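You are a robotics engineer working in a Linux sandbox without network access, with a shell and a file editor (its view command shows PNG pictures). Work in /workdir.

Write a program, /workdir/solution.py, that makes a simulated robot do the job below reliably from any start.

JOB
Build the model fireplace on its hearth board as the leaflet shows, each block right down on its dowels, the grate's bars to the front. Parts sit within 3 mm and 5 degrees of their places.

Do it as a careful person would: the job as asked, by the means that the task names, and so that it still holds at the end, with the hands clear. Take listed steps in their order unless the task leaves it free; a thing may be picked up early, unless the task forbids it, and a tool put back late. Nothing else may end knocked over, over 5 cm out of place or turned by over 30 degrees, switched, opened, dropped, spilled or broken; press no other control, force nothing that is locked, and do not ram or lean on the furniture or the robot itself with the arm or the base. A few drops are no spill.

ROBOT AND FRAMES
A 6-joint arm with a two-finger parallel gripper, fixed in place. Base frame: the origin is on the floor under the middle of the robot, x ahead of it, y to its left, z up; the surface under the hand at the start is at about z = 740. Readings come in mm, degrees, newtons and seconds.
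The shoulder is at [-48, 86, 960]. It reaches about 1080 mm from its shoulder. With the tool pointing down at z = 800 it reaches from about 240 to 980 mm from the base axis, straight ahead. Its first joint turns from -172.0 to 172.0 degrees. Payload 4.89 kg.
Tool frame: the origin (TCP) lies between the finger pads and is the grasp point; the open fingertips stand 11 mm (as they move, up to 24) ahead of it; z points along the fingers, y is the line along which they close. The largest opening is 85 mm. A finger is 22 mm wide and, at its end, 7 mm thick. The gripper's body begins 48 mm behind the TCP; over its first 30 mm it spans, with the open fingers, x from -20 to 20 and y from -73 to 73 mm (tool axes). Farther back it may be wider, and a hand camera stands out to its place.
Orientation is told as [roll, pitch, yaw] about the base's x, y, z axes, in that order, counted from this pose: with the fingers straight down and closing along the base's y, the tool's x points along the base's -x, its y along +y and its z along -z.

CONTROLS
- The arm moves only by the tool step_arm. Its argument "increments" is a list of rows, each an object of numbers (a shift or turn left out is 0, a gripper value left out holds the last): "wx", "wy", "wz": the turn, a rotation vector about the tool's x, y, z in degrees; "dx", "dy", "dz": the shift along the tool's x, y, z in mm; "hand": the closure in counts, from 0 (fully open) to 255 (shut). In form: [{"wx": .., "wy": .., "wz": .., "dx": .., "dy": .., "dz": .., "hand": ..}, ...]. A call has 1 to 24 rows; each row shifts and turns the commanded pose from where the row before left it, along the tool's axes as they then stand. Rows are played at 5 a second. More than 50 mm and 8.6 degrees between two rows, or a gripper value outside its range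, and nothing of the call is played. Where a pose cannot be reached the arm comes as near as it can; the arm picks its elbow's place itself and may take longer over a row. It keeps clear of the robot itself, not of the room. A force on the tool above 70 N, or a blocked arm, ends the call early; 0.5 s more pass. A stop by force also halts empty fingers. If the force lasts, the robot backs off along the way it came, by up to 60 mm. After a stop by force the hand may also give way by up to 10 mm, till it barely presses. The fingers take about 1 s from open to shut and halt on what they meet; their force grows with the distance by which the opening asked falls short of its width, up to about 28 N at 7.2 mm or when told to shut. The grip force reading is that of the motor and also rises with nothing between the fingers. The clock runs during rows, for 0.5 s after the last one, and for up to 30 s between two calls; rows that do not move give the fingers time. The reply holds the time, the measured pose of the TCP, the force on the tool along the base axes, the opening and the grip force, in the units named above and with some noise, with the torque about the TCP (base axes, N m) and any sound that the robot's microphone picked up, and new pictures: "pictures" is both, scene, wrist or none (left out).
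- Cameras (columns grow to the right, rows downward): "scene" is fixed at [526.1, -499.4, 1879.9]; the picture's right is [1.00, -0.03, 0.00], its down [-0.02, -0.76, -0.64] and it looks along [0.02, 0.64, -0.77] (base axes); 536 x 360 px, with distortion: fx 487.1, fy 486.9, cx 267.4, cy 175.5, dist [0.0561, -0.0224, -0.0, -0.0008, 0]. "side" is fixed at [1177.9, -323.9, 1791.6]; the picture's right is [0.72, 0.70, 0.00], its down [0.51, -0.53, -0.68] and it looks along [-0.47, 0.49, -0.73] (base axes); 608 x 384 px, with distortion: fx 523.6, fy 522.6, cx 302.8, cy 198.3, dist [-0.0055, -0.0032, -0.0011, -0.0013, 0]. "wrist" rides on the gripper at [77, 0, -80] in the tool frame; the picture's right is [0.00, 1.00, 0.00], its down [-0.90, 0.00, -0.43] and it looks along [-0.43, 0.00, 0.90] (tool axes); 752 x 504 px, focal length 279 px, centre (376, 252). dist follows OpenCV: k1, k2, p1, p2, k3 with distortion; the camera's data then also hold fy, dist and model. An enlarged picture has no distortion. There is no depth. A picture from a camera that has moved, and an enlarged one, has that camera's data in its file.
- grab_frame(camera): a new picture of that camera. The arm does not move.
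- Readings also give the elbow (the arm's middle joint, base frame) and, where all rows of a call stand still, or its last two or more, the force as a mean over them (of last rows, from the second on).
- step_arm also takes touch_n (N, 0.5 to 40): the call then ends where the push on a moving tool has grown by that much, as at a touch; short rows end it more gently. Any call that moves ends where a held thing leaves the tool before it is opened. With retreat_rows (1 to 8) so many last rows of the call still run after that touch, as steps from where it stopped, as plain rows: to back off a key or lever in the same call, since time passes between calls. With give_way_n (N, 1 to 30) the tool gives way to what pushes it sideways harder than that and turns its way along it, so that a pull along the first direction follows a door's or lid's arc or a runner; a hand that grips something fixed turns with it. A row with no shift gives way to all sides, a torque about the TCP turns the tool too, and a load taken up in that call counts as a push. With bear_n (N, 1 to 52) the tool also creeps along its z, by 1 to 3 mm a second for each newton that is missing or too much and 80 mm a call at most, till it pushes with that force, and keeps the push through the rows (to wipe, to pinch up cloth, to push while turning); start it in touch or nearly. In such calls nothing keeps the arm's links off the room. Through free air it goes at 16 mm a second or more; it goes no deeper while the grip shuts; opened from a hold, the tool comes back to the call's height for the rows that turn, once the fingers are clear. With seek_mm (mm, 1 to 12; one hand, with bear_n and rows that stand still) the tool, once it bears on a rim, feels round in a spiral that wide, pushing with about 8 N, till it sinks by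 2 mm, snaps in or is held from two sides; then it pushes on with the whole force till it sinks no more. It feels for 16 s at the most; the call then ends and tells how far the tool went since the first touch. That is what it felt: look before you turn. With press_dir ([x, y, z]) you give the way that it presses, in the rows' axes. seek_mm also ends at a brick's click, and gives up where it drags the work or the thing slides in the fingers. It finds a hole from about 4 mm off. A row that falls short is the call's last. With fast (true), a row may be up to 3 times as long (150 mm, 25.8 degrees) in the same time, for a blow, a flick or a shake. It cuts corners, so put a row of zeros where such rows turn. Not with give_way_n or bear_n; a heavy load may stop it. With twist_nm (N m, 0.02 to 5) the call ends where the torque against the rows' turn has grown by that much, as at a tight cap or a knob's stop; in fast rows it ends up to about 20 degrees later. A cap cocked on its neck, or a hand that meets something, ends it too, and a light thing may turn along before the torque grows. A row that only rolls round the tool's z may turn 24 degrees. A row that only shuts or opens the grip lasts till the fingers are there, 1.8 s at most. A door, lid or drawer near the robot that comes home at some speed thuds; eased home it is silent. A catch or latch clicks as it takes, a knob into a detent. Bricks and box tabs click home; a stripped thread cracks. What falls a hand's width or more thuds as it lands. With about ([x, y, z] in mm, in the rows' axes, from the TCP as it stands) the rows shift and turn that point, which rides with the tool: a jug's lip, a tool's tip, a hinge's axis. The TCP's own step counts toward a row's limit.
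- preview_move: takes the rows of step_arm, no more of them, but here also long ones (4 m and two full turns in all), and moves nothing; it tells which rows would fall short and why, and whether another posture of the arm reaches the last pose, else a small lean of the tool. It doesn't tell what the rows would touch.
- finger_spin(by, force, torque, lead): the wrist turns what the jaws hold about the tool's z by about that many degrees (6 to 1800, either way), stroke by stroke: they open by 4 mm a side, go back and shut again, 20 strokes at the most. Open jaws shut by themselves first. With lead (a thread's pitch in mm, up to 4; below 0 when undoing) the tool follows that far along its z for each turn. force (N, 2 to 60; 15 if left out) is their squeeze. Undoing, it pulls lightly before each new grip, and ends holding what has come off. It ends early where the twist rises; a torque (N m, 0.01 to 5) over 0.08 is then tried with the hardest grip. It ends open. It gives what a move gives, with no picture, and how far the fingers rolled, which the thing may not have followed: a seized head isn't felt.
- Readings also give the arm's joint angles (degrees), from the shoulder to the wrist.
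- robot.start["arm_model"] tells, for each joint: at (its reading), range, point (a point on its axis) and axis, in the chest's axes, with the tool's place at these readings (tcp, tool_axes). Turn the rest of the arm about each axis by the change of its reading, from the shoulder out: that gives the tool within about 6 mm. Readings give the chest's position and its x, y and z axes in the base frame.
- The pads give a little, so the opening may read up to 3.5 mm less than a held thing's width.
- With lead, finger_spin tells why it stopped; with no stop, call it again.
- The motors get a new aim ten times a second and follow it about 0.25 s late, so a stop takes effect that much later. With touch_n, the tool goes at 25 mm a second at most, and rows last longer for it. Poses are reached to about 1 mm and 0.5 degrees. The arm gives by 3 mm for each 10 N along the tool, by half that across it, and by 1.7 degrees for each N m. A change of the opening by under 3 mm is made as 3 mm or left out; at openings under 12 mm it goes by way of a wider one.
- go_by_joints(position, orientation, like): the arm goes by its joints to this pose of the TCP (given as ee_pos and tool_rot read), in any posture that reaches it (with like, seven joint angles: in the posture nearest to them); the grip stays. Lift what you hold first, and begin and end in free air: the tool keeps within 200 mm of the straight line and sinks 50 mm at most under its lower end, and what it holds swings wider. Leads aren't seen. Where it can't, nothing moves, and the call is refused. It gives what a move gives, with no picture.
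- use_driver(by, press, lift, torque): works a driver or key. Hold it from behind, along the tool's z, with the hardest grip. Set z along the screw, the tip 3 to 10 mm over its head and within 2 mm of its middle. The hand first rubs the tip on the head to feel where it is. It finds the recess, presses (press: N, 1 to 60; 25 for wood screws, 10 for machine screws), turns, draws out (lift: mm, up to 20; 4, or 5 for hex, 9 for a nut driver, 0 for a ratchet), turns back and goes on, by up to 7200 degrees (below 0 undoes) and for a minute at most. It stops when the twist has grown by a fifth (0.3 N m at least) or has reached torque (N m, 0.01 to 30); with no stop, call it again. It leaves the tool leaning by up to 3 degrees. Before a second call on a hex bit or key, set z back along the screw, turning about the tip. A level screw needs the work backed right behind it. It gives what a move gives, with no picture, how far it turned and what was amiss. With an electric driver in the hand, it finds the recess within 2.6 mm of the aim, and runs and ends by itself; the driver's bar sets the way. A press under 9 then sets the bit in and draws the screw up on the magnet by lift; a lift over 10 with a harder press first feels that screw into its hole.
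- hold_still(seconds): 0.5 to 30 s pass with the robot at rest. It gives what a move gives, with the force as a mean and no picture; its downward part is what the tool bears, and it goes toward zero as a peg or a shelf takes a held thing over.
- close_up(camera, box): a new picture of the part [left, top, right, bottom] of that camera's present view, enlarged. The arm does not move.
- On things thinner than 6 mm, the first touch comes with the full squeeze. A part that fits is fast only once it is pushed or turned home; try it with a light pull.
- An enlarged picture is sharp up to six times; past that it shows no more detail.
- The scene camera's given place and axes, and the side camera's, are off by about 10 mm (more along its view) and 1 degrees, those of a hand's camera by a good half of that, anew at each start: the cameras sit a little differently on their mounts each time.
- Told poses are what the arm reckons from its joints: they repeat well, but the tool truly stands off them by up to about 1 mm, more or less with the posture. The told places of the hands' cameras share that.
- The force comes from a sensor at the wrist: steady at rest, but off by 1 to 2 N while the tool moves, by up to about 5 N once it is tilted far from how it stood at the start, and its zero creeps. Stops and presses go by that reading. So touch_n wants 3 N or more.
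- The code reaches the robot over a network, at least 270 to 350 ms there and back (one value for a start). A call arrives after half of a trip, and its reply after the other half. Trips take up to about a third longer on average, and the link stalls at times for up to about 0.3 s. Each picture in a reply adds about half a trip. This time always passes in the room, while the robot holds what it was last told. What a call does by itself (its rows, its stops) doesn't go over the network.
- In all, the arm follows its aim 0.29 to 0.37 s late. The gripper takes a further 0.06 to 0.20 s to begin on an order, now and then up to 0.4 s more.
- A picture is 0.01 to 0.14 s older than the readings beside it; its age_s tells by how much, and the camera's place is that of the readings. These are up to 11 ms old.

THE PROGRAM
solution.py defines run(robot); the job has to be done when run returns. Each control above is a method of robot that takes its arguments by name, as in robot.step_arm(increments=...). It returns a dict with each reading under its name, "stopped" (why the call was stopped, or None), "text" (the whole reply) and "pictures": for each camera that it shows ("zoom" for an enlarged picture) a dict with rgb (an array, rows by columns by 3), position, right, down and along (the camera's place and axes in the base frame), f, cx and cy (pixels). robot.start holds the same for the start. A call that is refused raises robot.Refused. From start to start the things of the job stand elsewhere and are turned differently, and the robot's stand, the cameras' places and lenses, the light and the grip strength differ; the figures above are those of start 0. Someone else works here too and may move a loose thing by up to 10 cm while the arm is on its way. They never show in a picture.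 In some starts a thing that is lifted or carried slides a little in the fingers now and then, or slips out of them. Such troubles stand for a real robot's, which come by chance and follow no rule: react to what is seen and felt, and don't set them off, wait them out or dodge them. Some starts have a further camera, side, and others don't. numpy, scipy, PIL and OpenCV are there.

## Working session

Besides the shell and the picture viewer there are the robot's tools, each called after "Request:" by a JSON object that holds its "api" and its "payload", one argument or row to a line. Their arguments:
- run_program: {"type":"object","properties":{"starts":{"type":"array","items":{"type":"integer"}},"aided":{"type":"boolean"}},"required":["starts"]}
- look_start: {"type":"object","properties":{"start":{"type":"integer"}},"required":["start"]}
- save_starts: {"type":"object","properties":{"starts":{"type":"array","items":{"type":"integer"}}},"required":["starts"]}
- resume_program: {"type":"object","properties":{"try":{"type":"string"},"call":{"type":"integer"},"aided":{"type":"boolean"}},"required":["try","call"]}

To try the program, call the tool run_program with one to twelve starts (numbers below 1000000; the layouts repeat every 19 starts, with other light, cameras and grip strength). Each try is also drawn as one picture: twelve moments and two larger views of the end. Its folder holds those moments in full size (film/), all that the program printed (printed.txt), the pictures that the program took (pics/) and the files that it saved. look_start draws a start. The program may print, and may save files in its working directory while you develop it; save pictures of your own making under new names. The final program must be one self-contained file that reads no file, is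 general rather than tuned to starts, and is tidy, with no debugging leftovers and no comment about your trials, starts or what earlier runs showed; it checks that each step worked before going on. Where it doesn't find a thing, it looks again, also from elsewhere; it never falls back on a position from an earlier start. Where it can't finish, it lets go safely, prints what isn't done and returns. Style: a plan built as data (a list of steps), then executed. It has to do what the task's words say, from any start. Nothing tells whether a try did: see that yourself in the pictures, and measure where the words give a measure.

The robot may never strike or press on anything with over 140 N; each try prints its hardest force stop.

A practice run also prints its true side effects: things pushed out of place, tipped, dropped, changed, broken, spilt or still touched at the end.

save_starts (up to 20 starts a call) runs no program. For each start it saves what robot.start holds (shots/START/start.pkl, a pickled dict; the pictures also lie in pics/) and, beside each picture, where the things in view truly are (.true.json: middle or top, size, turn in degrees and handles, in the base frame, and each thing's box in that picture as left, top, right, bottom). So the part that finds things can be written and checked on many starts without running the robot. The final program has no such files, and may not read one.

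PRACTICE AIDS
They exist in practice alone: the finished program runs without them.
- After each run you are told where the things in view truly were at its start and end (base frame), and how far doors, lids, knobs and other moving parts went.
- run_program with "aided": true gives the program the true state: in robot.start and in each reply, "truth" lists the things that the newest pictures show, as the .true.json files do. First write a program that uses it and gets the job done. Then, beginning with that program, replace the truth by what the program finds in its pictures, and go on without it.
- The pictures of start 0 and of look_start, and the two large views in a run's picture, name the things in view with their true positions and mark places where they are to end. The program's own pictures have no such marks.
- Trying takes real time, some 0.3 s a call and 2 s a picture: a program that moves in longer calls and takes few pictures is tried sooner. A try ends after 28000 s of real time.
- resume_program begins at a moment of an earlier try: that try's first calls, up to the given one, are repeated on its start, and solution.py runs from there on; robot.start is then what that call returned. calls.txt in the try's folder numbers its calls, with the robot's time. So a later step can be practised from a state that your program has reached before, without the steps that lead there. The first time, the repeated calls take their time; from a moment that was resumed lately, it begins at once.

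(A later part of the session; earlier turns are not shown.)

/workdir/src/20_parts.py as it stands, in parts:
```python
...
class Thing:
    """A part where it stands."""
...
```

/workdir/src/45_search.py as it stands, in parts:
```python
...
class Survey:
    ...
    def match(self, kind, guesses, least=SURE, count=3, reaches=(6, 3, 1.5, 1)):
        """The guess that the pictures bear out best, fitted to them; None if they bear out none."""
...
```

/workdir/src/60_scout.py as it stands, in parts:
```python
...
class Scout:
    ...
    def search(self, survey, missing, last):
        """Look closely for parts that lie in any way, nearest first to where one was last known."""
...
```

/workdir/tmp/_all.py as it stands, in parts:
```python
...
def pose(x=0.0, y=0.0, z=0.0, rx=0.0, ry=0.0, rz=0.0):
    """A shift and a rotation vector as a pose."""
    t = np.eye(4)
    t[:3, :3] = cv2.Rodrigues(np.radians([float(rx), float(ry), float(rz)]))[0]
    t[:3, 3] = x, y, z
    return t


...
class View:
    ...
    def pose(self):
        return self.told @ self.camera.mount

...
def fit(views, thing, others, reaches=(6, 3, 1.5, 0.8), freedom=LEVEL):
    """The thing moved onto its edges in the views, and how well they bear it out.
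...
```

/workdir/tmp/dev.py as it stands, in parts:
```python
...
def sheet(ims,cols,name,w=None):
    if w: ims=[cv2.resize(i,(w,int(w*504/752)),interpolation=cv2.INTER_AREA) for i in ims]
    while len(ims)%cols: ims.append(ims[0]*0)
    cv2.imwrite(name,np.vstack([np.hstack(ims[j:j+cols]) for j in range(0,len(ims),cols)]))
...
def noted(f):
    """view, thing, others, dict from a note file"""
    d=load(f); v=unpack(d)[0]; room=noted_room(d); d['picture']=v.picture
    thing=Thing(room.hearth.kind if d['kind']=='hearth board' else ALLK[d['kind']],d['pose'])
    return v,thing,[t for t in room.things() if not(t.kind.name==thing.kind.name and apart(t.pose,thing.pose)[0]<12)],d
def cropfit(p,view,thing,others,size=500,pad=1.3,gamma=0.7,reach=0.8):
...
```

```bash
cd /workdir; cat tmp/rooms.py | sed -n '/def draw_room/,$p'; sed -n '5,16p;103,121p' runs/021_start20/log.txt | cut -c1-170; sed -n '28,33p' runs/021_start24/log.txt | cut -c1-170;  sed -n '92,99p' runs/021_start36/log.txt | cut -c1-170
```

```text
def draw_room(room,paths=(),k=0.6):
    im=np.full((int(600*k),int(1300*k),3),255,np.uint8); back=inverse(room.table.pose)
    P=lambda p:((apply(back,p)[...,:2]*[1,-1]+[650,270])*k).astype(np.int32)
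    for t in room.things(room.walls):
        for s in t.kind.solids: cv2.polylines(im,[cv2.convexHull(P(apply(t.pose,s.points)))],True,(0,110,0) if t in room.loose else (120,120,120),1,cv2.LINE_AA)
    a=np.radians(np.arange(-40,100,2)); cv2.polylines(im,[P(np.c_[60+920*np.cos(a),920*np.sin(a),a*0])],False,(200,200,255),1)
    for pts,col in paths: cv2.polylines(im,[P(pts)],False,col,1,cv2.LINE_AA)
    return im
def add_part(room,step,place):
    solids=room.hearth.kind.solids+[Solid(s.finish,s.points,place) for s in step.kind.solids]
    room.hearth=Thing(Kind(HEARTH.name,HEARTH.size,solids),room.hearth.pose)
  5 c39 lookout    0.00 [] 
  6 c41 pre        0.00 [0.0, 0.0, 0.0, 0.0, 0.0, 0.0] true-est(tool) [-64.1, 58.6, 0.1] yaw -2 tilt 0
  7 c41 TROUBLE the fire grate is no longer where it was 0.00 [] 
  8 c59 survey     12.00 [9.9, 5.1, 8.7, 7.7, 8.4, 7.5, 8.0, 7.9, 7.4, 7.7, 7.7, 7.5, 9.4, 8.4] 
  9 c59 == grate   1.00 [0.0, -0.0, 0.0, 0.0, 0.0, 26.4, 40.3, 35.5, 0.0, 0.0, 10.0] 
 10 c62 lookout    0.00 [] 
 11 c64 pre        0.79 [-0.5, 0.6, 0.0, -0.0, -0.0, -178.9] true-est(tool) [0.4, -0.3, 0.0] yaw -1 tilt 0
 12 c64 == grate   1.00 [0.0, -0.0, 0.0, 0.0, 0.0, 26.4, 42.6, 35.5, 0.0, 0.0, 10.0] 
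 13 c68 lookout    0.00 [] 
 14 c70 pre        0.96 [-0.0, 0.6, 0.0, 0.0, 0.0, 178.8] true-est(tool) [-0.4, -0.3, 0.0] yaw -0 tilt 0
 15 c70 == grate   1.00 [-0.0, -0.0, 0.0, 0.0, 0.0, 26.4, 40.9, 35.5, 0.0, 0.0, 10.0] 
 16 c74 lookout    0.00 [] 
    stop c316: stopped in row 10: the held thing left the tool; the commanded pose is now the measured one [-198. -106.   50.]
103 c316 TROUBLE stopped in row 10: the held thing left the tool; the commanded pose is now the measured one 0.00 [] 
104 c317 TROUBLE the wide chimney block has left the fingers 0.00 [] 
105 c334 survey     3.00 [9.1, 8.2, 7.8, 9.2] 
106 c342 fallen wide chimney block 0.75 [1.4, -0.0, -0.0, -10.0] true-est(tool) [1.4, -2.6, -5.5] yaw 0 tilt 0
107 c342 survey     4.00 [9.1, 8.2, 7.8, 9.2, 7.2] 
108 c342 == wide chimney block 0.00 [90.0, -29.1, -180.0, -0.0, 2.4, 3.3, 42.9, 62.8, -0.0, -0.0, -10.0] 
109 c345 lookout    0.00 [] 
110 c347 pre        0.66 [-0.1, -0.4, 0.0, -0.0, -0.0, -0.1] true-est(tool) [-3.3, -0.2, -5.3] yaw 0 tilt 0
111 c350 grip       -0.10 [-0.3, 0.1, -0.5, -0.1, 0.0, 0.0] 
112 c351 gripped    0.00 [] true-est(tool) [-3.3, -0.2, -5.1] yaw 0 tilt 0
113 c354 held       0.87 [0.0, 0.0, 0.0, 0.0, 0.0, 0.0] true-est(tool) [-3.1, 0.3, -5.2] yaw 0 tilt 90
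114 c359 stand      1.00 [0.5] 
115 c361 == wide chimney block 0.00 [-90.0, -61.0, 0.0, -0.0, -20.6, 30.5, 43.2, 68.4, 0.0, -10.0, 0.0] 
116 c364 lookout    203.00 [137.0, 66.0] 
117 c364 TROUBLE something has been moved 0.00 [] 
118 c382 survey     3.00 [9.7, 5.6, 8.4, 8.0, 8.4] 
119 c392 fallen wide chimney block 0.62 [6.3, 0.1, 10.0, -0.0] true-est(tool) [0.7, -0.6, 0.2] yaw -0 tilt 90
120 c392 survey     4.00 [9.7, 5.6, 8.4, 8.0, 8.4, 6.6] 
 28 c93 hearth     0.75 [-0.1, 0.0, 0.0, 0.0, 0.0, -0.1] true-est(tool) [-0.8, -0.0, 0.1] yaw -0 tilt 0
 29 c99 stand      1.00 [-0.1] 
 30 c102 placed     0.94 [-0.6, 0.8, 0.0, 0.0, 0.0, 0.1] true-est(tool) [-0.5, -0.9, 0.3] yaw -0 tilt 0
 31 c102 TROUBLE the chimney breast can't be reached 0.00 [] 
 32 c121 survey     9.00 [9.6, 5.9, 7.5, 7.9, 7.3, 6.8, 8.1, 7.5, 7.9, 8.9, 8.5] 
 33 c121 == chimney breast 1.00 [-90.0, -0.0, 0.0, 0.0, 0.0, 71.3, 43.0, 51.3, 0.0, 0.0, 10.0] 
 92 c295 placed     0.75 [-0.1, -0.3, 0.0, 0.0, 0.0, 0.1] true-est(tool) [0.3, -0.2, 0.0] yaw -0 tilt 0
 93 c305 press      20.00 [-0.3, -0.1] 
 94 c305 == wide chimney block 1.00 [0.0, -0.0, 0.0, 0.0, 0.0, 51.0, 43.0, 43.0, 0.0, 0.0, 10.0] 
 95 c306 TROUBLE there is no free way for the hand 0.00 [] 
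 96 c324 survey     4.00 [9.5, 6.6, 7.7, 7.6, 9.8, 9.0] 
 97 c324 == wide chimney block 1.00 [-90.0, -0.0, 0.0, 0.0, 0.0, 49.5, 50.0, 50.0, 0.0, 0.0, 10.0] 
 98 c327 lookout    0.00 [] 
 99 c329 pre        0.94 [0.1, 0.0, 0.0, 0.0, 0.0, 0.1] true-est(tool) [-0.6, -0.5, 0.8] yaw -0 tilt 0
```

```bash
cd /workdir; cat > tmp/t38.py <<'EOF'
exec(open('/workdir/tmp/dev.py').read())
import re
for r in sys.argv[1:]:
    out=[]; name=None
    for l in open(r+'/log.txt'):
        m=re.match(r'\s*(\d+) c\d+ (== (.*?)|pre|placed) +(-?[\d.]+) ',l)
        if not m: continue
        if m[3]: name=m[3]; continue
        if not re.search('grate|rack|breast',name) or float(m[4])<.4: continue
        v,th,others,d=noted(f'{r}/n{int(m[1]):03d}_{m[2]}.pkl')
        if not th.upright: continue
        s=[fit([v],Thing(th.kind,th.pose@pose(rz=t)),others)[1] for t in (0,180,90,270)]
        out.append('%s%s %.0f/%.0f/%.0f'%(name.split()[-1][0],m[2][1],100*s[0],100*s[1],100*max(s[2:])))
    print(r[5:],' '.join(out),flush=True)
EOF
(python3 tmp/t38.py runs/021_* > tmp/a.txt 2>&1 & python3 tmp/t38.py runs/019_* runs/014_* > tmp/b.txt 2>&1; wait); cat tmp/a.txt tmp/b.txt
cat > tmp/t39.py <<'EOF'
exec(open('/workdir/tmp/dev.py').read())
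ims=[]
for f in sys.argv[1:]:
    v,th,others,d=noted(glob.glob('runs/'+f+'*')[0])
    for t in (0,180):
        g,s=fit([v],Thing(th.kind,th.pose@pose(rz=t)),others); ims.append(cropfit(v.picture,v,g,others,330,reach=1.5,gamma=.6)); print(s)
sheet(ims,4,'tmp/o.png')
EOF
python3 tmp/t39.py 021_start20/n011 021_start20/n014
```

```text
021_start20 gr 78/75/50 gr 96/81/57 gr 75/76/50 gl 91/51/65 rr 96/73/20 rl 93/77/12 rr 91/67/17 rl 92/74/15 br 88/55/11 bl 90/67/13
021_start22 gr 97/82/52 gl 82/47/65 rr 85/71/26 rl 94/59/18 rr 89/72/19 rl 91/81/28 br 87/46/14 bl 90/76/15
021_start24 gr 93/79/56 gl 91/53/67 rr 91/68/24 rl 95/80/12 rr 96/79/22 rl 97/85/17 br 94/48/16 bl 95/51/27
021_start25 gr 100/84/58 gl 91/55/65 rr 90/61/20 rl 92/73/16 rr 97/80/25 rl 95/82/16 br 95/46/17 bl 89/48/19
021_start28 gr 99/82/59 gl 93/58/61 rr 99/68/19 rl 95/79/12 rr 91/75/18 rr 86/64/10 rl 92/73/17 br 88/59/12 bl 86/70/19
021_start34 gr 98/83/51 gl 91/56/64 rr 90/67/19 rl 93/76/13 rr 97/75/22 rl 92/85/15 br 88/54/12 bl 90/74/15
021_start35 gr 99/81/59 gl 94/57/68 rr 81/71/23 rl 87/77/18 rr 97/70/14 rl 87/69/15 br 91/33/19 bl 90/47/23
021_start36 gr 100/85/54 gl 95/57/69 rr 98/73/23 rl 89/90/17 rr 98/81/23 rl 90/87/16 br 93/41/13 bl 92/48/17
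019_start10 gr 96/80/57 gl 89/50/62 rr 96/70/21 rl 89/68/17 rr 96/64/16 rl 91/74/17 br 90/42/15 br 90/58/10 bl 97/34/13
019_start11 gr 100/85/54 gl 98/61/71 rr 94/71/21 rl 93/64/18 rr 95/69/19 rr 95/79/19 rl 95/67/19 br 96/44/12 bl 94/47/25
019_start12 gr 95/82/59 gl 91/52/72 rr 95/67/18 rl 96/79/14 rr 88/76/19 rl 94/79/26 br 89/64/17 bl 98/20/41
019_start13 gr 87/57/43 gr 97/67/58 gl 87/43/60 rr 83/66/14 rr 91/71/14 rl 92/77/18 rr 98/76/25 rl 93/79/18 br 90/55/13 bl 85/75/26
019_start14 gr 98/85/59 gl 96/59/67 rr 85/69/16 rr 98/81/26 rl 95/84/17 rr 89/66/13 rr 86/70/12 rl 94/86/12 br 95/79/34
019_start3 gr 96/81/54 gl 86/43/65 rr 88/62/20 rr 87/74/22
019_start8 gr 98/83/54 gl 90/48/66 rr 98/79/19 rl 97/75/16 rr 87/67/12 rl 94/80/14 br 97/38/11 bl 90/48/29
019_start9 gr 96/85/54 gl 81/49/66 rr 97/75/21 rl 92/75/16 rr 94/81/20 rr 91/76/18 rl 91/77/22 br 91/56/15 br 88/57/36
014_start0 gr 99/86/55 gl 91/58/63 rr 98/67/19 rr 97/66/19 rl 94/76/16 rr 91/67/8 rl 93/82/15 br 93/39/17 bl 89/48/21
014_start2 gr 81/66/41 gl 90/55/67 rr 98/63/20 rl 89/70/16 rr 96/65/19 rl 92/65/16 br 95/63/18 bl 90/46/26
014_start4 gr 94/84/45 gl 91/57/65 rr 98/80/16 rl 93/78/15 rr 95/78/23 rl 89/82/20 br 85/52/14 bl 91/72/12
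014_start7 gr 100/83/57 gl 91/52/61 rr 80/94/28 rl 80/96/15 rr 85/77/21 rl 91/80/27 br 93/43/12 bl 89/45/15
0.782608695652174
0.75
0.956140350877193
0.8103448275862069
```

View /workdir/tmp/o.png

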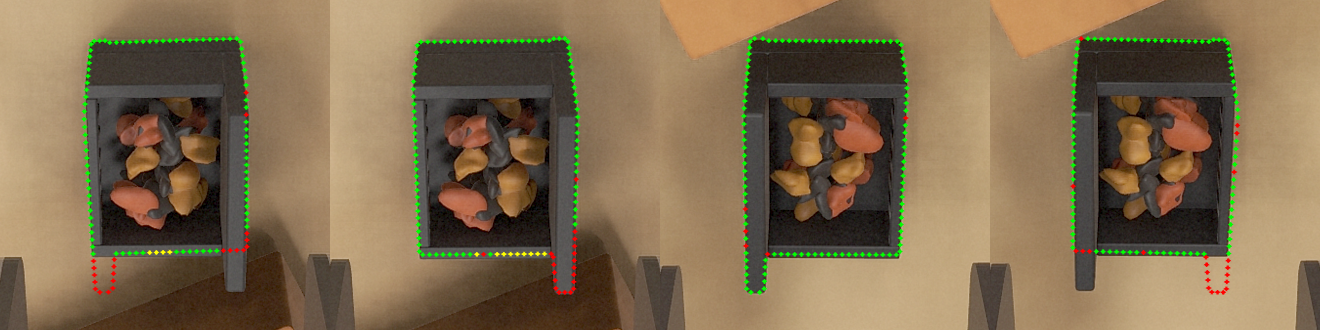

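```bash
cd /workdir && wc -l src/*.py && cat build.sh
```

```text
   23 src/00_head.py
  151 src/10_geom.py
  253 src/20_parts.py
  185 src/30_arm.py
  352 src/40_vision.py
  269 src/45_search.py
  319 src/50_room.py
  180 src/60_scout.py
  324 src/70_build.py
 2056 total
#!/bin/sh
# with a dev file: keep the note lines; without: the final program
if [ -n "$1" ]; then cat src/[0-9]*.py "$@" > solution.py
else cat src/[0-9]*.py | grep -Ev '^\s*note(_sure)?\(' > solution.py; fi
python3 -m py_compile solution.py
```

```bash
cd /workdir && cat src/00_head.py src/10_geom.py src/20_parts.py
```

```text
"""Build the model fireplace on its hearth board, in the order of the leaflet.

Lengths are in mm and angles in degrees; a pose is a 4 x 4 matrix. Everything is found
with the wrist camera, whose mount is first calibrated on the hearth board.
"""
import contextlib
import copy
import functools
import itertools
from collections import Counter
from dataclasses import dataclass, field

import cv2
import numpy as np
from scipy import fft
from scipy.spatial import ConvexHull
from scipy.spatial.transform import Rotation


class Trouble(Exception):
    """A step did not go as it should."""


# ---------------------------------------------------------------- geometry

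def pose(x=0.0, y=0.0, z=0.0, rx=0.0, ry=0.0, rz=0.0):
    """A shift and a rotation vector as a pose."""
    t = np.eye(4)
    t[:3, :3] = cv2.Rodrigues(np.radians([float(rx), float(ry), float(rz)]))[0]
    t[:3, 3] = x, y, z
    return t


def numbers(t):
    """The shift and the rotation vector of a pose."""
    return np.r_[t[:3, 3], Rotation.from_matrix(t[:3, :3]).as_rotvec(degrees=True)]


def inverse(t):
    back = np.eye(4)
    back[:3, :3] = t[:3, :3].T
    back[:3, 3] = -t[:3, :3].T @ t[:3, 3]
    return back


def apply(t, points):
    return np.asarray(points, float) @ t[:3, :3].T + t[:3, 3]


def moved(t, shift):
    """The pose shifted along the base axes."""
    t = t.copy()
    t[:3, 3] += shift
    return t


def raised(t, height):
    return moved(t, [0.0, 0.0, height])


def heading(vector):
    return float(np.degrees(np.arctan2(vector[1], vector[0])))


def wrapped(angle):
    return (angle + 180.0) % 360.0 - 180.0


def unit(vector):
    return vector / np.maximum(np.linalg.norm(vector, axis=-1, keepdims=True), 1e-9)


def apart(a, b):
    """The distance and the angle between two poses."""
    d = numbers(inverse(a) @ b)
    return float(np.linalg.norm(d[:3])), float(np.linalg.norm(d[3:]))


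def facing_down(normal):
    """The least turn that makes a direction point straight down."""
    axis = np.cross(normal, [0, 0, -1]) + [1e-9, 0, 0]
    return pose(0, 0, 0, *(axis / np.linalg.norm(axis) * np.degrees(np.arccos(np.clip(-normal[2], -1, 1)))))


def box(x0, x1, y0, y1, z0, z1):
    return np.array([[x0, y0, z0], [x1, y1, z1]], float)


def block(length, width, height):
    return box(-length / 2, length / 2, -width / 2, width / 2, 0, height)


def corners(b):
    return np.array(list(itertools.product(*b.T)))


class Boxes:
    """A set of oriented boxes: the pose of each one's middle, and its half sizes."""

    def __init__(self, poses, halves):
        self.poses = np.reshape(poses, (-1, 4, 4))
        self.halves = np.reshape(halves, (-1, 3))

    @classmethod
    def of(cls, limits, frame=np.eye(4)):
        return cls(frame @ pose(*limits.mean(0)), (limits[1] - limits[0]) / 2)

    @classmethod
    def joined(cls, sets):
        return cls(np.vstack([s.poses for s in sets]), np.vstack([s.halves for s in sets]))

    def at(self, poses):
        """The set at a pose, or once at each of several."""
        poses = np.reshape(poses, (-1, 1, 4, 4))
        return Boxes(poses @ self.poses, np.tile(self.halves, (len(poses), 1)))

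    def grown(self, margin):
        return Boxes(self.poses, self.halves + margin)

    def _along_axes(self, other, i, j):
        """For pairs of boxes: the axes that may part them, and their offset and extent along each."""
        a, b = self.poses[i, :3, :3], other.poses[j, :3, :3]
        own, theirs = a.transpose(0, 2, 1), b.transpose(0, 2, 1)
        crossed = np.cross(own[:, :, None], theirs[:, None]).reshape(-1, 9, 3)
        axes = unit(np.hstack([own, theirs, crossed]) + 1e-7)
        offset = axes @ (self.poses[i, :3, 3:] - other.poses[j, :3, 3:])
        extent = np.abs(axes @ a) @ self.halves[i, :, None] + np.abs(axes @ b) @ other.halves[j, :, None]
        return axes, offset[..., 0], extent[..., 0]

    def _bounds(self):
        return self.poses[:, :3, 3], (np.abs(self.poses[:, :3, :3]) @ self.halves[..., None])[..., 0]

    def _near(self, other, far):
        (own, own_size), (theirs, their_size) = self._bounds(), other._bounds()
        return np.nonzero((np.abs(own[:, None] - theirs) < own_size[:, None] + their_size + far).all(-1))

    def gap(self, other, far=30.0):
        """The least room between the two sets; negative where they overlap."""
        _, offset, extent = self._along_axes(other, *self._near(other, far))
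        return float((np.abs(offset) - extent).max(1).min(initial=far))

    def lifts(self, other):
        """How far each box has to rise to be over the other set; -inf where it passes beside it."""
        i, j = self._near(other, [0, 0, np.inf])
        axes, offset, extent = self._along_axes(other, i, j)
        ends = np.stack([-extent - offset, extent - offset]) / axes[..., 2]
        enter, leave = ends.min(0).max(1), ends.max(0).min(1)
        lifts = np.full(len(self.poses), -np.inf)
        np.maximum.at(lifts, i[enter < leave], leave[enter < leave])
        return lifts


DOWN = np.diag([-1.0, 1.0, -1.0, 1.0])


def tool_poses(values):
    """Poses from rows of x, y, z, yaw, pitch and roll."""
    poses = np.tile(np.eye(4), (len(values), 1, 1))
    poses[:, :3, :3] = Rotation.from_euler("xyz", values[:, :2:-1] * [1, -1, 1], degrees=True).as_matrix()
    poses[:, :3, 3] = values[:, :3]
    return poses @ DOWN


def tool_pose(position, yaw, pitch=0.0, roll=0.0):
    """Fingers down and the camera facing along yaw; pitch swings the fingers that way."""
    return tool_poses(np.array([[*position, yaw, pitch, roll]], float))[0]


def tool_angles(t):
    """The yaw, pitch and roll that tool_pose takes."""
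    roll, pitch, yaw = Rotation.from_matrix((t @ DOWN)[:3, :3]).as_euler("xyz", degrees=True)
    return np.array([yaw, -pitch, roll])


# ---------------------------------------------------------------- the kit

DOWEL = 7.0
SLAB_TOP = 37.0

# Each finish as yellowness, redness and brightness, counted from the table's wood.
FINISH = {
    "wood": (0.0, 0.0, 0.0), "board": (0.15, 0.13, -0.15),
    "stone": (-0.32, 0.0, -0.15), "slate": (-0.37, 0.0, -0.65), "soot": (-0.32, 0.0, -0.95),
    "iron": (-0.28, 0.0, -1.5), "clay": (0.1, 0.42, -0.7), "bark": (-0.12, 0.12, -1.0),
    "log": (0.02, 0.06, -0.2), "paper": (-0.29, 0.0, 0.15), "tape": (-0.24, -0.03, 0.1),
    "hole": (-0.25, 0.1, -1.3), "hand": (-0.28, 0.0, -1.5),
}


class Solid:
    """A convex piece of one finish."""

    def __init__(self, finish, points, frame=np.eye(4)):
        self.finish, self.own, self.frame = finish, points, frame
        self.points = apply(frame, points)
        self.planes = np.unique(ConvexHull(self.points).equations.round(5), axis=0)
        self.boxes = Boxes.of(np.array([np.min(points, 0), np.max(points, 0)]), frame)

    def hit(self, origin, rays):
        """How far along each ray the piece is met; inf for a miss."""
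        gap = -(self.planes[:, :3] @ origin + self.planes[:, 3])
        slope = rays @ self.planes[:, :3].T
        with np.errstate(divide="ignore", invalid="ignore"):
            along = gap / slope
        enter = np.where(slope < 0, along, 0).max(1)
        leave = np.where(slope >= 0, along, np.inf).min(1)
        return np.where(enter < leave, enter, np.inf)


def cuboid(finish, *limits):
    return Solid(finish, corners(box(*limits)))


def prism(finish, profile, half_width):
    return Solid(finish, [(x, y, z) for x, z in profile for y in (-half_width, half_width)])


def turned(finish, profile, x=0.0, y=0.0, z=0.0, sides=12):
    angles = (np.arange(sides) + 0.5) * 2 * np.pi / sides
    return Solid(finish, [(x + r * np.cos(a), y + r * np.sin(a), z + h)
                          for r, h in profile for a in angles])


def dowels(places, z):
    return [turned("wood", [(2.55, 0), (2.55, 4.8), (1.4, DOWEL)], x, y, z) for x, y in places]


def holes(places, z=0.0, radius=2.9):
    return [turned("hole", [(radius, -0.02), (radius, 0.02)], x, y, z) for x, y in places]


@dataclass(eq=False)
class Kind:
    """A part, in its own frame: the origin is under its middle, and its front faces -y.

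    turns leave it alike, margin is the doubt about its shape, and berth the room left in passing it.
    """

    name: str
    size: tuple
    solids: list
    turns: tuple = (0, 180)
    margin: float = 0.0
    berth: float = 15.0

    def __post_init__(self):
        self.body, self.round = block(*self.size), len(self.turns) > 2
        self.points = np.vstack([s.points for s in self.solids])
        self.boxes = Boxes.joined([s.boxes for s in self.solids if s.boxes.halves.min() > 0.1])

    def rests(self):
        """The poses in which the part can lie on a table, with its middle over the origin; upright first."""
        bulk = np.vstack([s.points for s in self.solids if s.finish != "hole"])
        planes, middle = ConvexHull(bulk).equations, self.body.mean(0)
        found = []
        for plane in sorted(planes, key=lambda p: (round(p[2], 2), -np.abs(p[:2]).max())):
            height = -plane[:3] @ middle - plane[3]
            steady = (planes[:, :3] @ (middle + height * plane[:3]) + planes[:, 3]).max() < 0.05
            alike = [-rest[2, :3] @ apply(pose(rz=turn), plane[:3]) for rest in found for turn in self.turns]
            if steady and max(alike, default=0) < 0.95:
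                found.append(pose(z=height) @ facing_down(plane[:3]) @ pose(*-middle))
        return found

    def flips(self):
        """The turns about its middle after which the part fills much the same space."""
        middle = pose(*self.body.mean(0))
        return [middle @ pose(0, 0, 0, *turn.as_rotvec(degrees=True)) @ inverse(middle)
                for turn in Rotation.create_group("O")
                if np.abs(np.abs(turn.apply(self.size)) - self.size).max() < 10]

    def all_rests(self):
        """Its rests, with those that only look the same."""
        return self.rests[:1] + [rest @ pose(rz=turn) for rest in self.rests[1:] for turn in self.turns]


def lying(kind, at):
    """The way to lie on the table that is nearest to a pose, with the middle over the origin."""
    rest = max(kind.all_rests, key=lambda rest: rest[2, :3] @ at[2, :3])
    turn = at[:3, :3] @ rest[:3, :3].T
    return pose(rz=heading([turn[0, 0] + turn[1, 1], turn[1, 0] - turn[0, 1]])) @ rest


def masonry(name, length, width, height, sockets, pegs):
    """A brick block; its facing stands a little proud of its body."""
    x, y = length / 2 + 0.3, width / 2 + 0.2
    return Kind(name, (length, width, height),
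                [cuboid("stone", -x, x, -y, y, 0, height)] + holes(sockets) + dowels(pegs, height))


def pair(x=0.0, y=0.0):
    return [(-x, -y), (x, y)]


SLAB = cuboid("stone", -104.7, 104.7, -28.0, 49.5, 20, SLAB_TOP)
HEARTH = Kind("hearth board", (270, 135, 20), [
    cuboid("board", -135, 135, -67.5, 67.5, 0, 20), SLAB,
    cuboid("soot", -16, 16, 5.7, 33.7, SLAB_TOP - 0.1, SLAB_TOP + 0.05),
] + dowels([(s * x, y) for s in (-1, 1) for x, y in
            [(76.2, 6.7), (76.2, 38.7), (40.0, 42.2), (22.5, 15.7)]], SLAB_TOP), turns=(0,))
GRATE = Kind("fire grate", (26, 20, 13), [
    cuboid("iron", -12.7, 12.7, -10, 8, 0, 12.6), cuboid("iron", -13, 13, 7.8, 10, 0, 20.7),
], turns=(0,))
RACK = Kind("log rack", (30, 24, 21), [
    cuboid("iron", -15, -13.9, -12, 12, 0, 22.3), cuboid("iron", 13.9, 15, -12, 12, 0, 22.3),
    cuboid("iron", -13.9, 13.9, -12, 12, 0, 1.2), cuboid("bark", -13.9, 13.9, -11.8, 11.8, 1.2, 17.5),
    prism("bark", [(2.3, 21.1), (4.7, 17.5), (2.3, 17.5)], 12.1),
    prism("bark", [(8.6, 21.4), (13.5, 19.7), (13.5, 17.5), (8.6, 17.5)], 12.1),
    prism("log", [(-13.2, 2), (-4.6, 2), (-4.6, 17.5), (-7, 20.7), (-12.8, 19.6)], 12.3),
    prism("log", [(-3.8, 2), (4.2, 2), (4.2, 17.5), (2.2, 21), (-2.5, 20.4), (-3.8, 17)], 12.3),
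    prism("log", [(5.4, 2), (13.2, 2), (13.2, 19.4), (8.5, 21.3), (5.2, 18.5)], 12.3),
], turns=(0,))
BREAST = Kind("chimney breast", (56, 39, 77.5), [
    cuboid("stone", -28.3, 28.3, -19.6, 19.6, 26.5, 77.5),
    cuboid("stone", -28.3, -16.7, -19.6, 19.6, 0, 26.5), cuboid("stone", 16.7, 28.3, -19.6, 19.6, 0, 26.5),
    cuboid("stone", -26.3, -16.7, -30, -19.6, 0, 36.5), cuboid("stone", 16.7, 26.3, -30, -19.6, 0, 36.5),
    cuboid("stone", -16.7, 16.7, -30, -19.6, 25, 36.5), cuboid("clay", -28, 28, -32.8, -19.6, 36.5, 41),
    cuboid("iron", -16.7, -16.6, -29.6, 19.4, 0.1, 26.5), cuboid("iron", 16.6, 16.7, -29.6, 19.4, 0.1, 26.5),
    cuboid("iron", -16.6, 16.6, -19.6, 19.4, 26.4, 26.5), cuboid("iron", -16.6, 16.6, -29.6, -19.5, 24.9, 25),
] + holes(pair(22.5)), turns=(0,))
PIER = masonry("brick pier", 20, 53, 77.5, pair(y=16), [(0, 0)])
PANEL = masonry("wall panel", 131, 14, 77.5, pair(40), [])
LINTEL = masonry("lintel", 172.3, 53.3, 15.1, pair(76.2), pair(14))
WIDE = masonry("wide chimney block", 56, 48, 55.7, pair(14), pair(14))
SLIM = masonry("slim chimney block", 46, 32, 56.3, pair(14), pair(14))
COPING = Kind("chimney coping", (56, 42, 12),
              [cuboid("slate", -28, 28, -21, 21, 0, 12)] + holes(pair(14)) + dowels([(0, 0)], 12))
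POT = Kind("chimney pot", (17, 17, 23), [
    turned("clay", [(8.5, 0), (8.5, 3), (7.4, 8), (7.0, 20)], sides=24),
    turned("clay", [(8.45, 20), (8.45, 23)], sides=24),
] + holes([(0, 0)]) + holes([(0, 0)], 23, 5.0), turns=tuple(range(0, 360, 30)))
LEAFLET = Kind("leaflet", (420, 136, 290), [
    Solid("paper", corners(box(-210, 210, 0, 3, 0, 303)), pose(y=-68, rx=-18)),
    Solid("paper", corners(box(-210, 210, -3, 0, 0, 291)), pose(y=68, rx=8)),
    cuboid("paper", -210, 210, -67, 67, 0, 2),
], turns=(0,), margin=6.0)
TAPE = Kind("tape roll", (112, 112, 25), [
    Solid("tape", [apply(pose(rz=a), [r, 0, z]) for r in (40, 56) for a in (-23, -8, 8, 23) for z in (0, 25)],
          pose(rz=turn)) for turn in range(0, 360, 45)
], turns=tuple(range(0, 360, 45)), margin=2.0)


def furniture(length, depth):
    """The table, with the walls behind it and beyond its ends; the origin is on its top."""
    x, y = length / 2, depth / 2
    return (Kind("table", (length, depth, 0), [cuboid("wood", -x, x, -y, y, -25, 0)]),
            Kind("walls", (0, 0, 0), [
                cuboid("stone", -x - 100, x + 100, y + 19, y + 100, 0, 900),
                cuboid("stone", -x - 100, -x - 12, -y - 400, y + 100, 0, 900),
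                cuboid("stone", x + 60, x + 100, -y, y + 100, 0, 900),
            ], margin=2.0, berth=1.0))


@dataclass(eq=False)
class Thing:
    """A part where it stands."""

    kind: Kind
    pose: np.ndarray

    @property
    def middle(self):
        return apply(self.pose, self.kind.body.mean(0))

    @property
    def points(self):
        return apply(self.pose, self.kind.points)

    @property
    def boxes(self):
        return self.kind.boxes.at(self.pose)

    @property
    def upright(self):
        return self.pose[2, 2] > 0.99


@dataclass
class Gate:
    """An edge that a part has to pass: its height over the part's place, the offsets to try, the pushes."""

    level: float
    offsets: list
    forces: tuple


ON_DOWELS = Gate(DOWEL, sorted(itertools.product((0, 1.5, -1.5, 3, -3), repeat=2),
                               key=lambda offset: np.hypot(*offset))[:13], (4, 12, 25))
BETWEEN_PIERS = Gate(77.5, [(0.5 * k, 1.6) for k in sorted(range(-6, 7), key=abs)], (4,))
AGAINST_BREAST = Gate(DOWEL, [(0, 0.2), (0, 1.2), (0, -0.8), (0, 2.2)], (4, 12, 20))


@dataclass(eq=False)
class Step:
    """One part of the leaflet: its place on the hearth, the way down, and where it is pressed home."""

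    name: str
    kind: Kind
    place: tuple
    gates: tuple = ()
    press: tuple = ()


PLAN = [
    Step("grate", GRATE, (0, 19.7, SLAB_TOP)),
    Step("left log rack", RACK, (-47.2, 15.7, SLAB_TOP)),
    Step("right log rack", RACK, (47.2, 15.7, SLAB_TOP)),
    Step("chimney breast", BREAST, (0, 15.7, SLAB_TOP), (ON_DOWELS,), ((-16, 0), (16, 0))),
    Step("left pier", PIER, (-76.2, 22.7, SLAB_TOP), (ON_DOWELS,), ((0, -16), (0, 16))),
    Step("right pier", PIER, (76.2, 22.7, SLAB_TOP), (ON_DOWELS,), ((0, -16), (0, 16))),
    Step("wall panel", PANEL, (0, 42.2, SLAB_TOP), (BETWEEN_PIERS, AGAINST_BREAST), ((-44, 0), (44, 0))),
    Step("lintel", LINTEL, (0, 22.7, SLAB_TOP + 77.5), (ON_DOWELS,), ((-72, 0), (72, 0))),
    Step("wide chimney block", WIDE, (0, 22.7, SLAB_TOP + 92.6), (ON_DOWELS,), ((0, 0),)),
    Step("slim chimney block", SLIM, (0, 22.7, SLAB_TOP + 148.3), (ON_DOWELS,), ((0, 0),)),
    Step("coping", COPING, (0, 22.7, SLAB_TOP + 204.6), (ON_DOWELS,), ((-14, 0), (14, 0))),
    Step("chimney pot", POT, (0, 22.7, SLAB_TOP + 216.6), (ON_DOWELS,), ((0, 0),)),
]


def hearth_with(steps):
    """The hearth board with the parts of some steps on it."""
    solids = [Solid(s.finish, s.own, pose(*step.place) @ s.frame) for step in steps for s in step.kind.solids]
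    return Kind(HEARTH.name, HEARTH.size, HEARTH.solids + solids)
```

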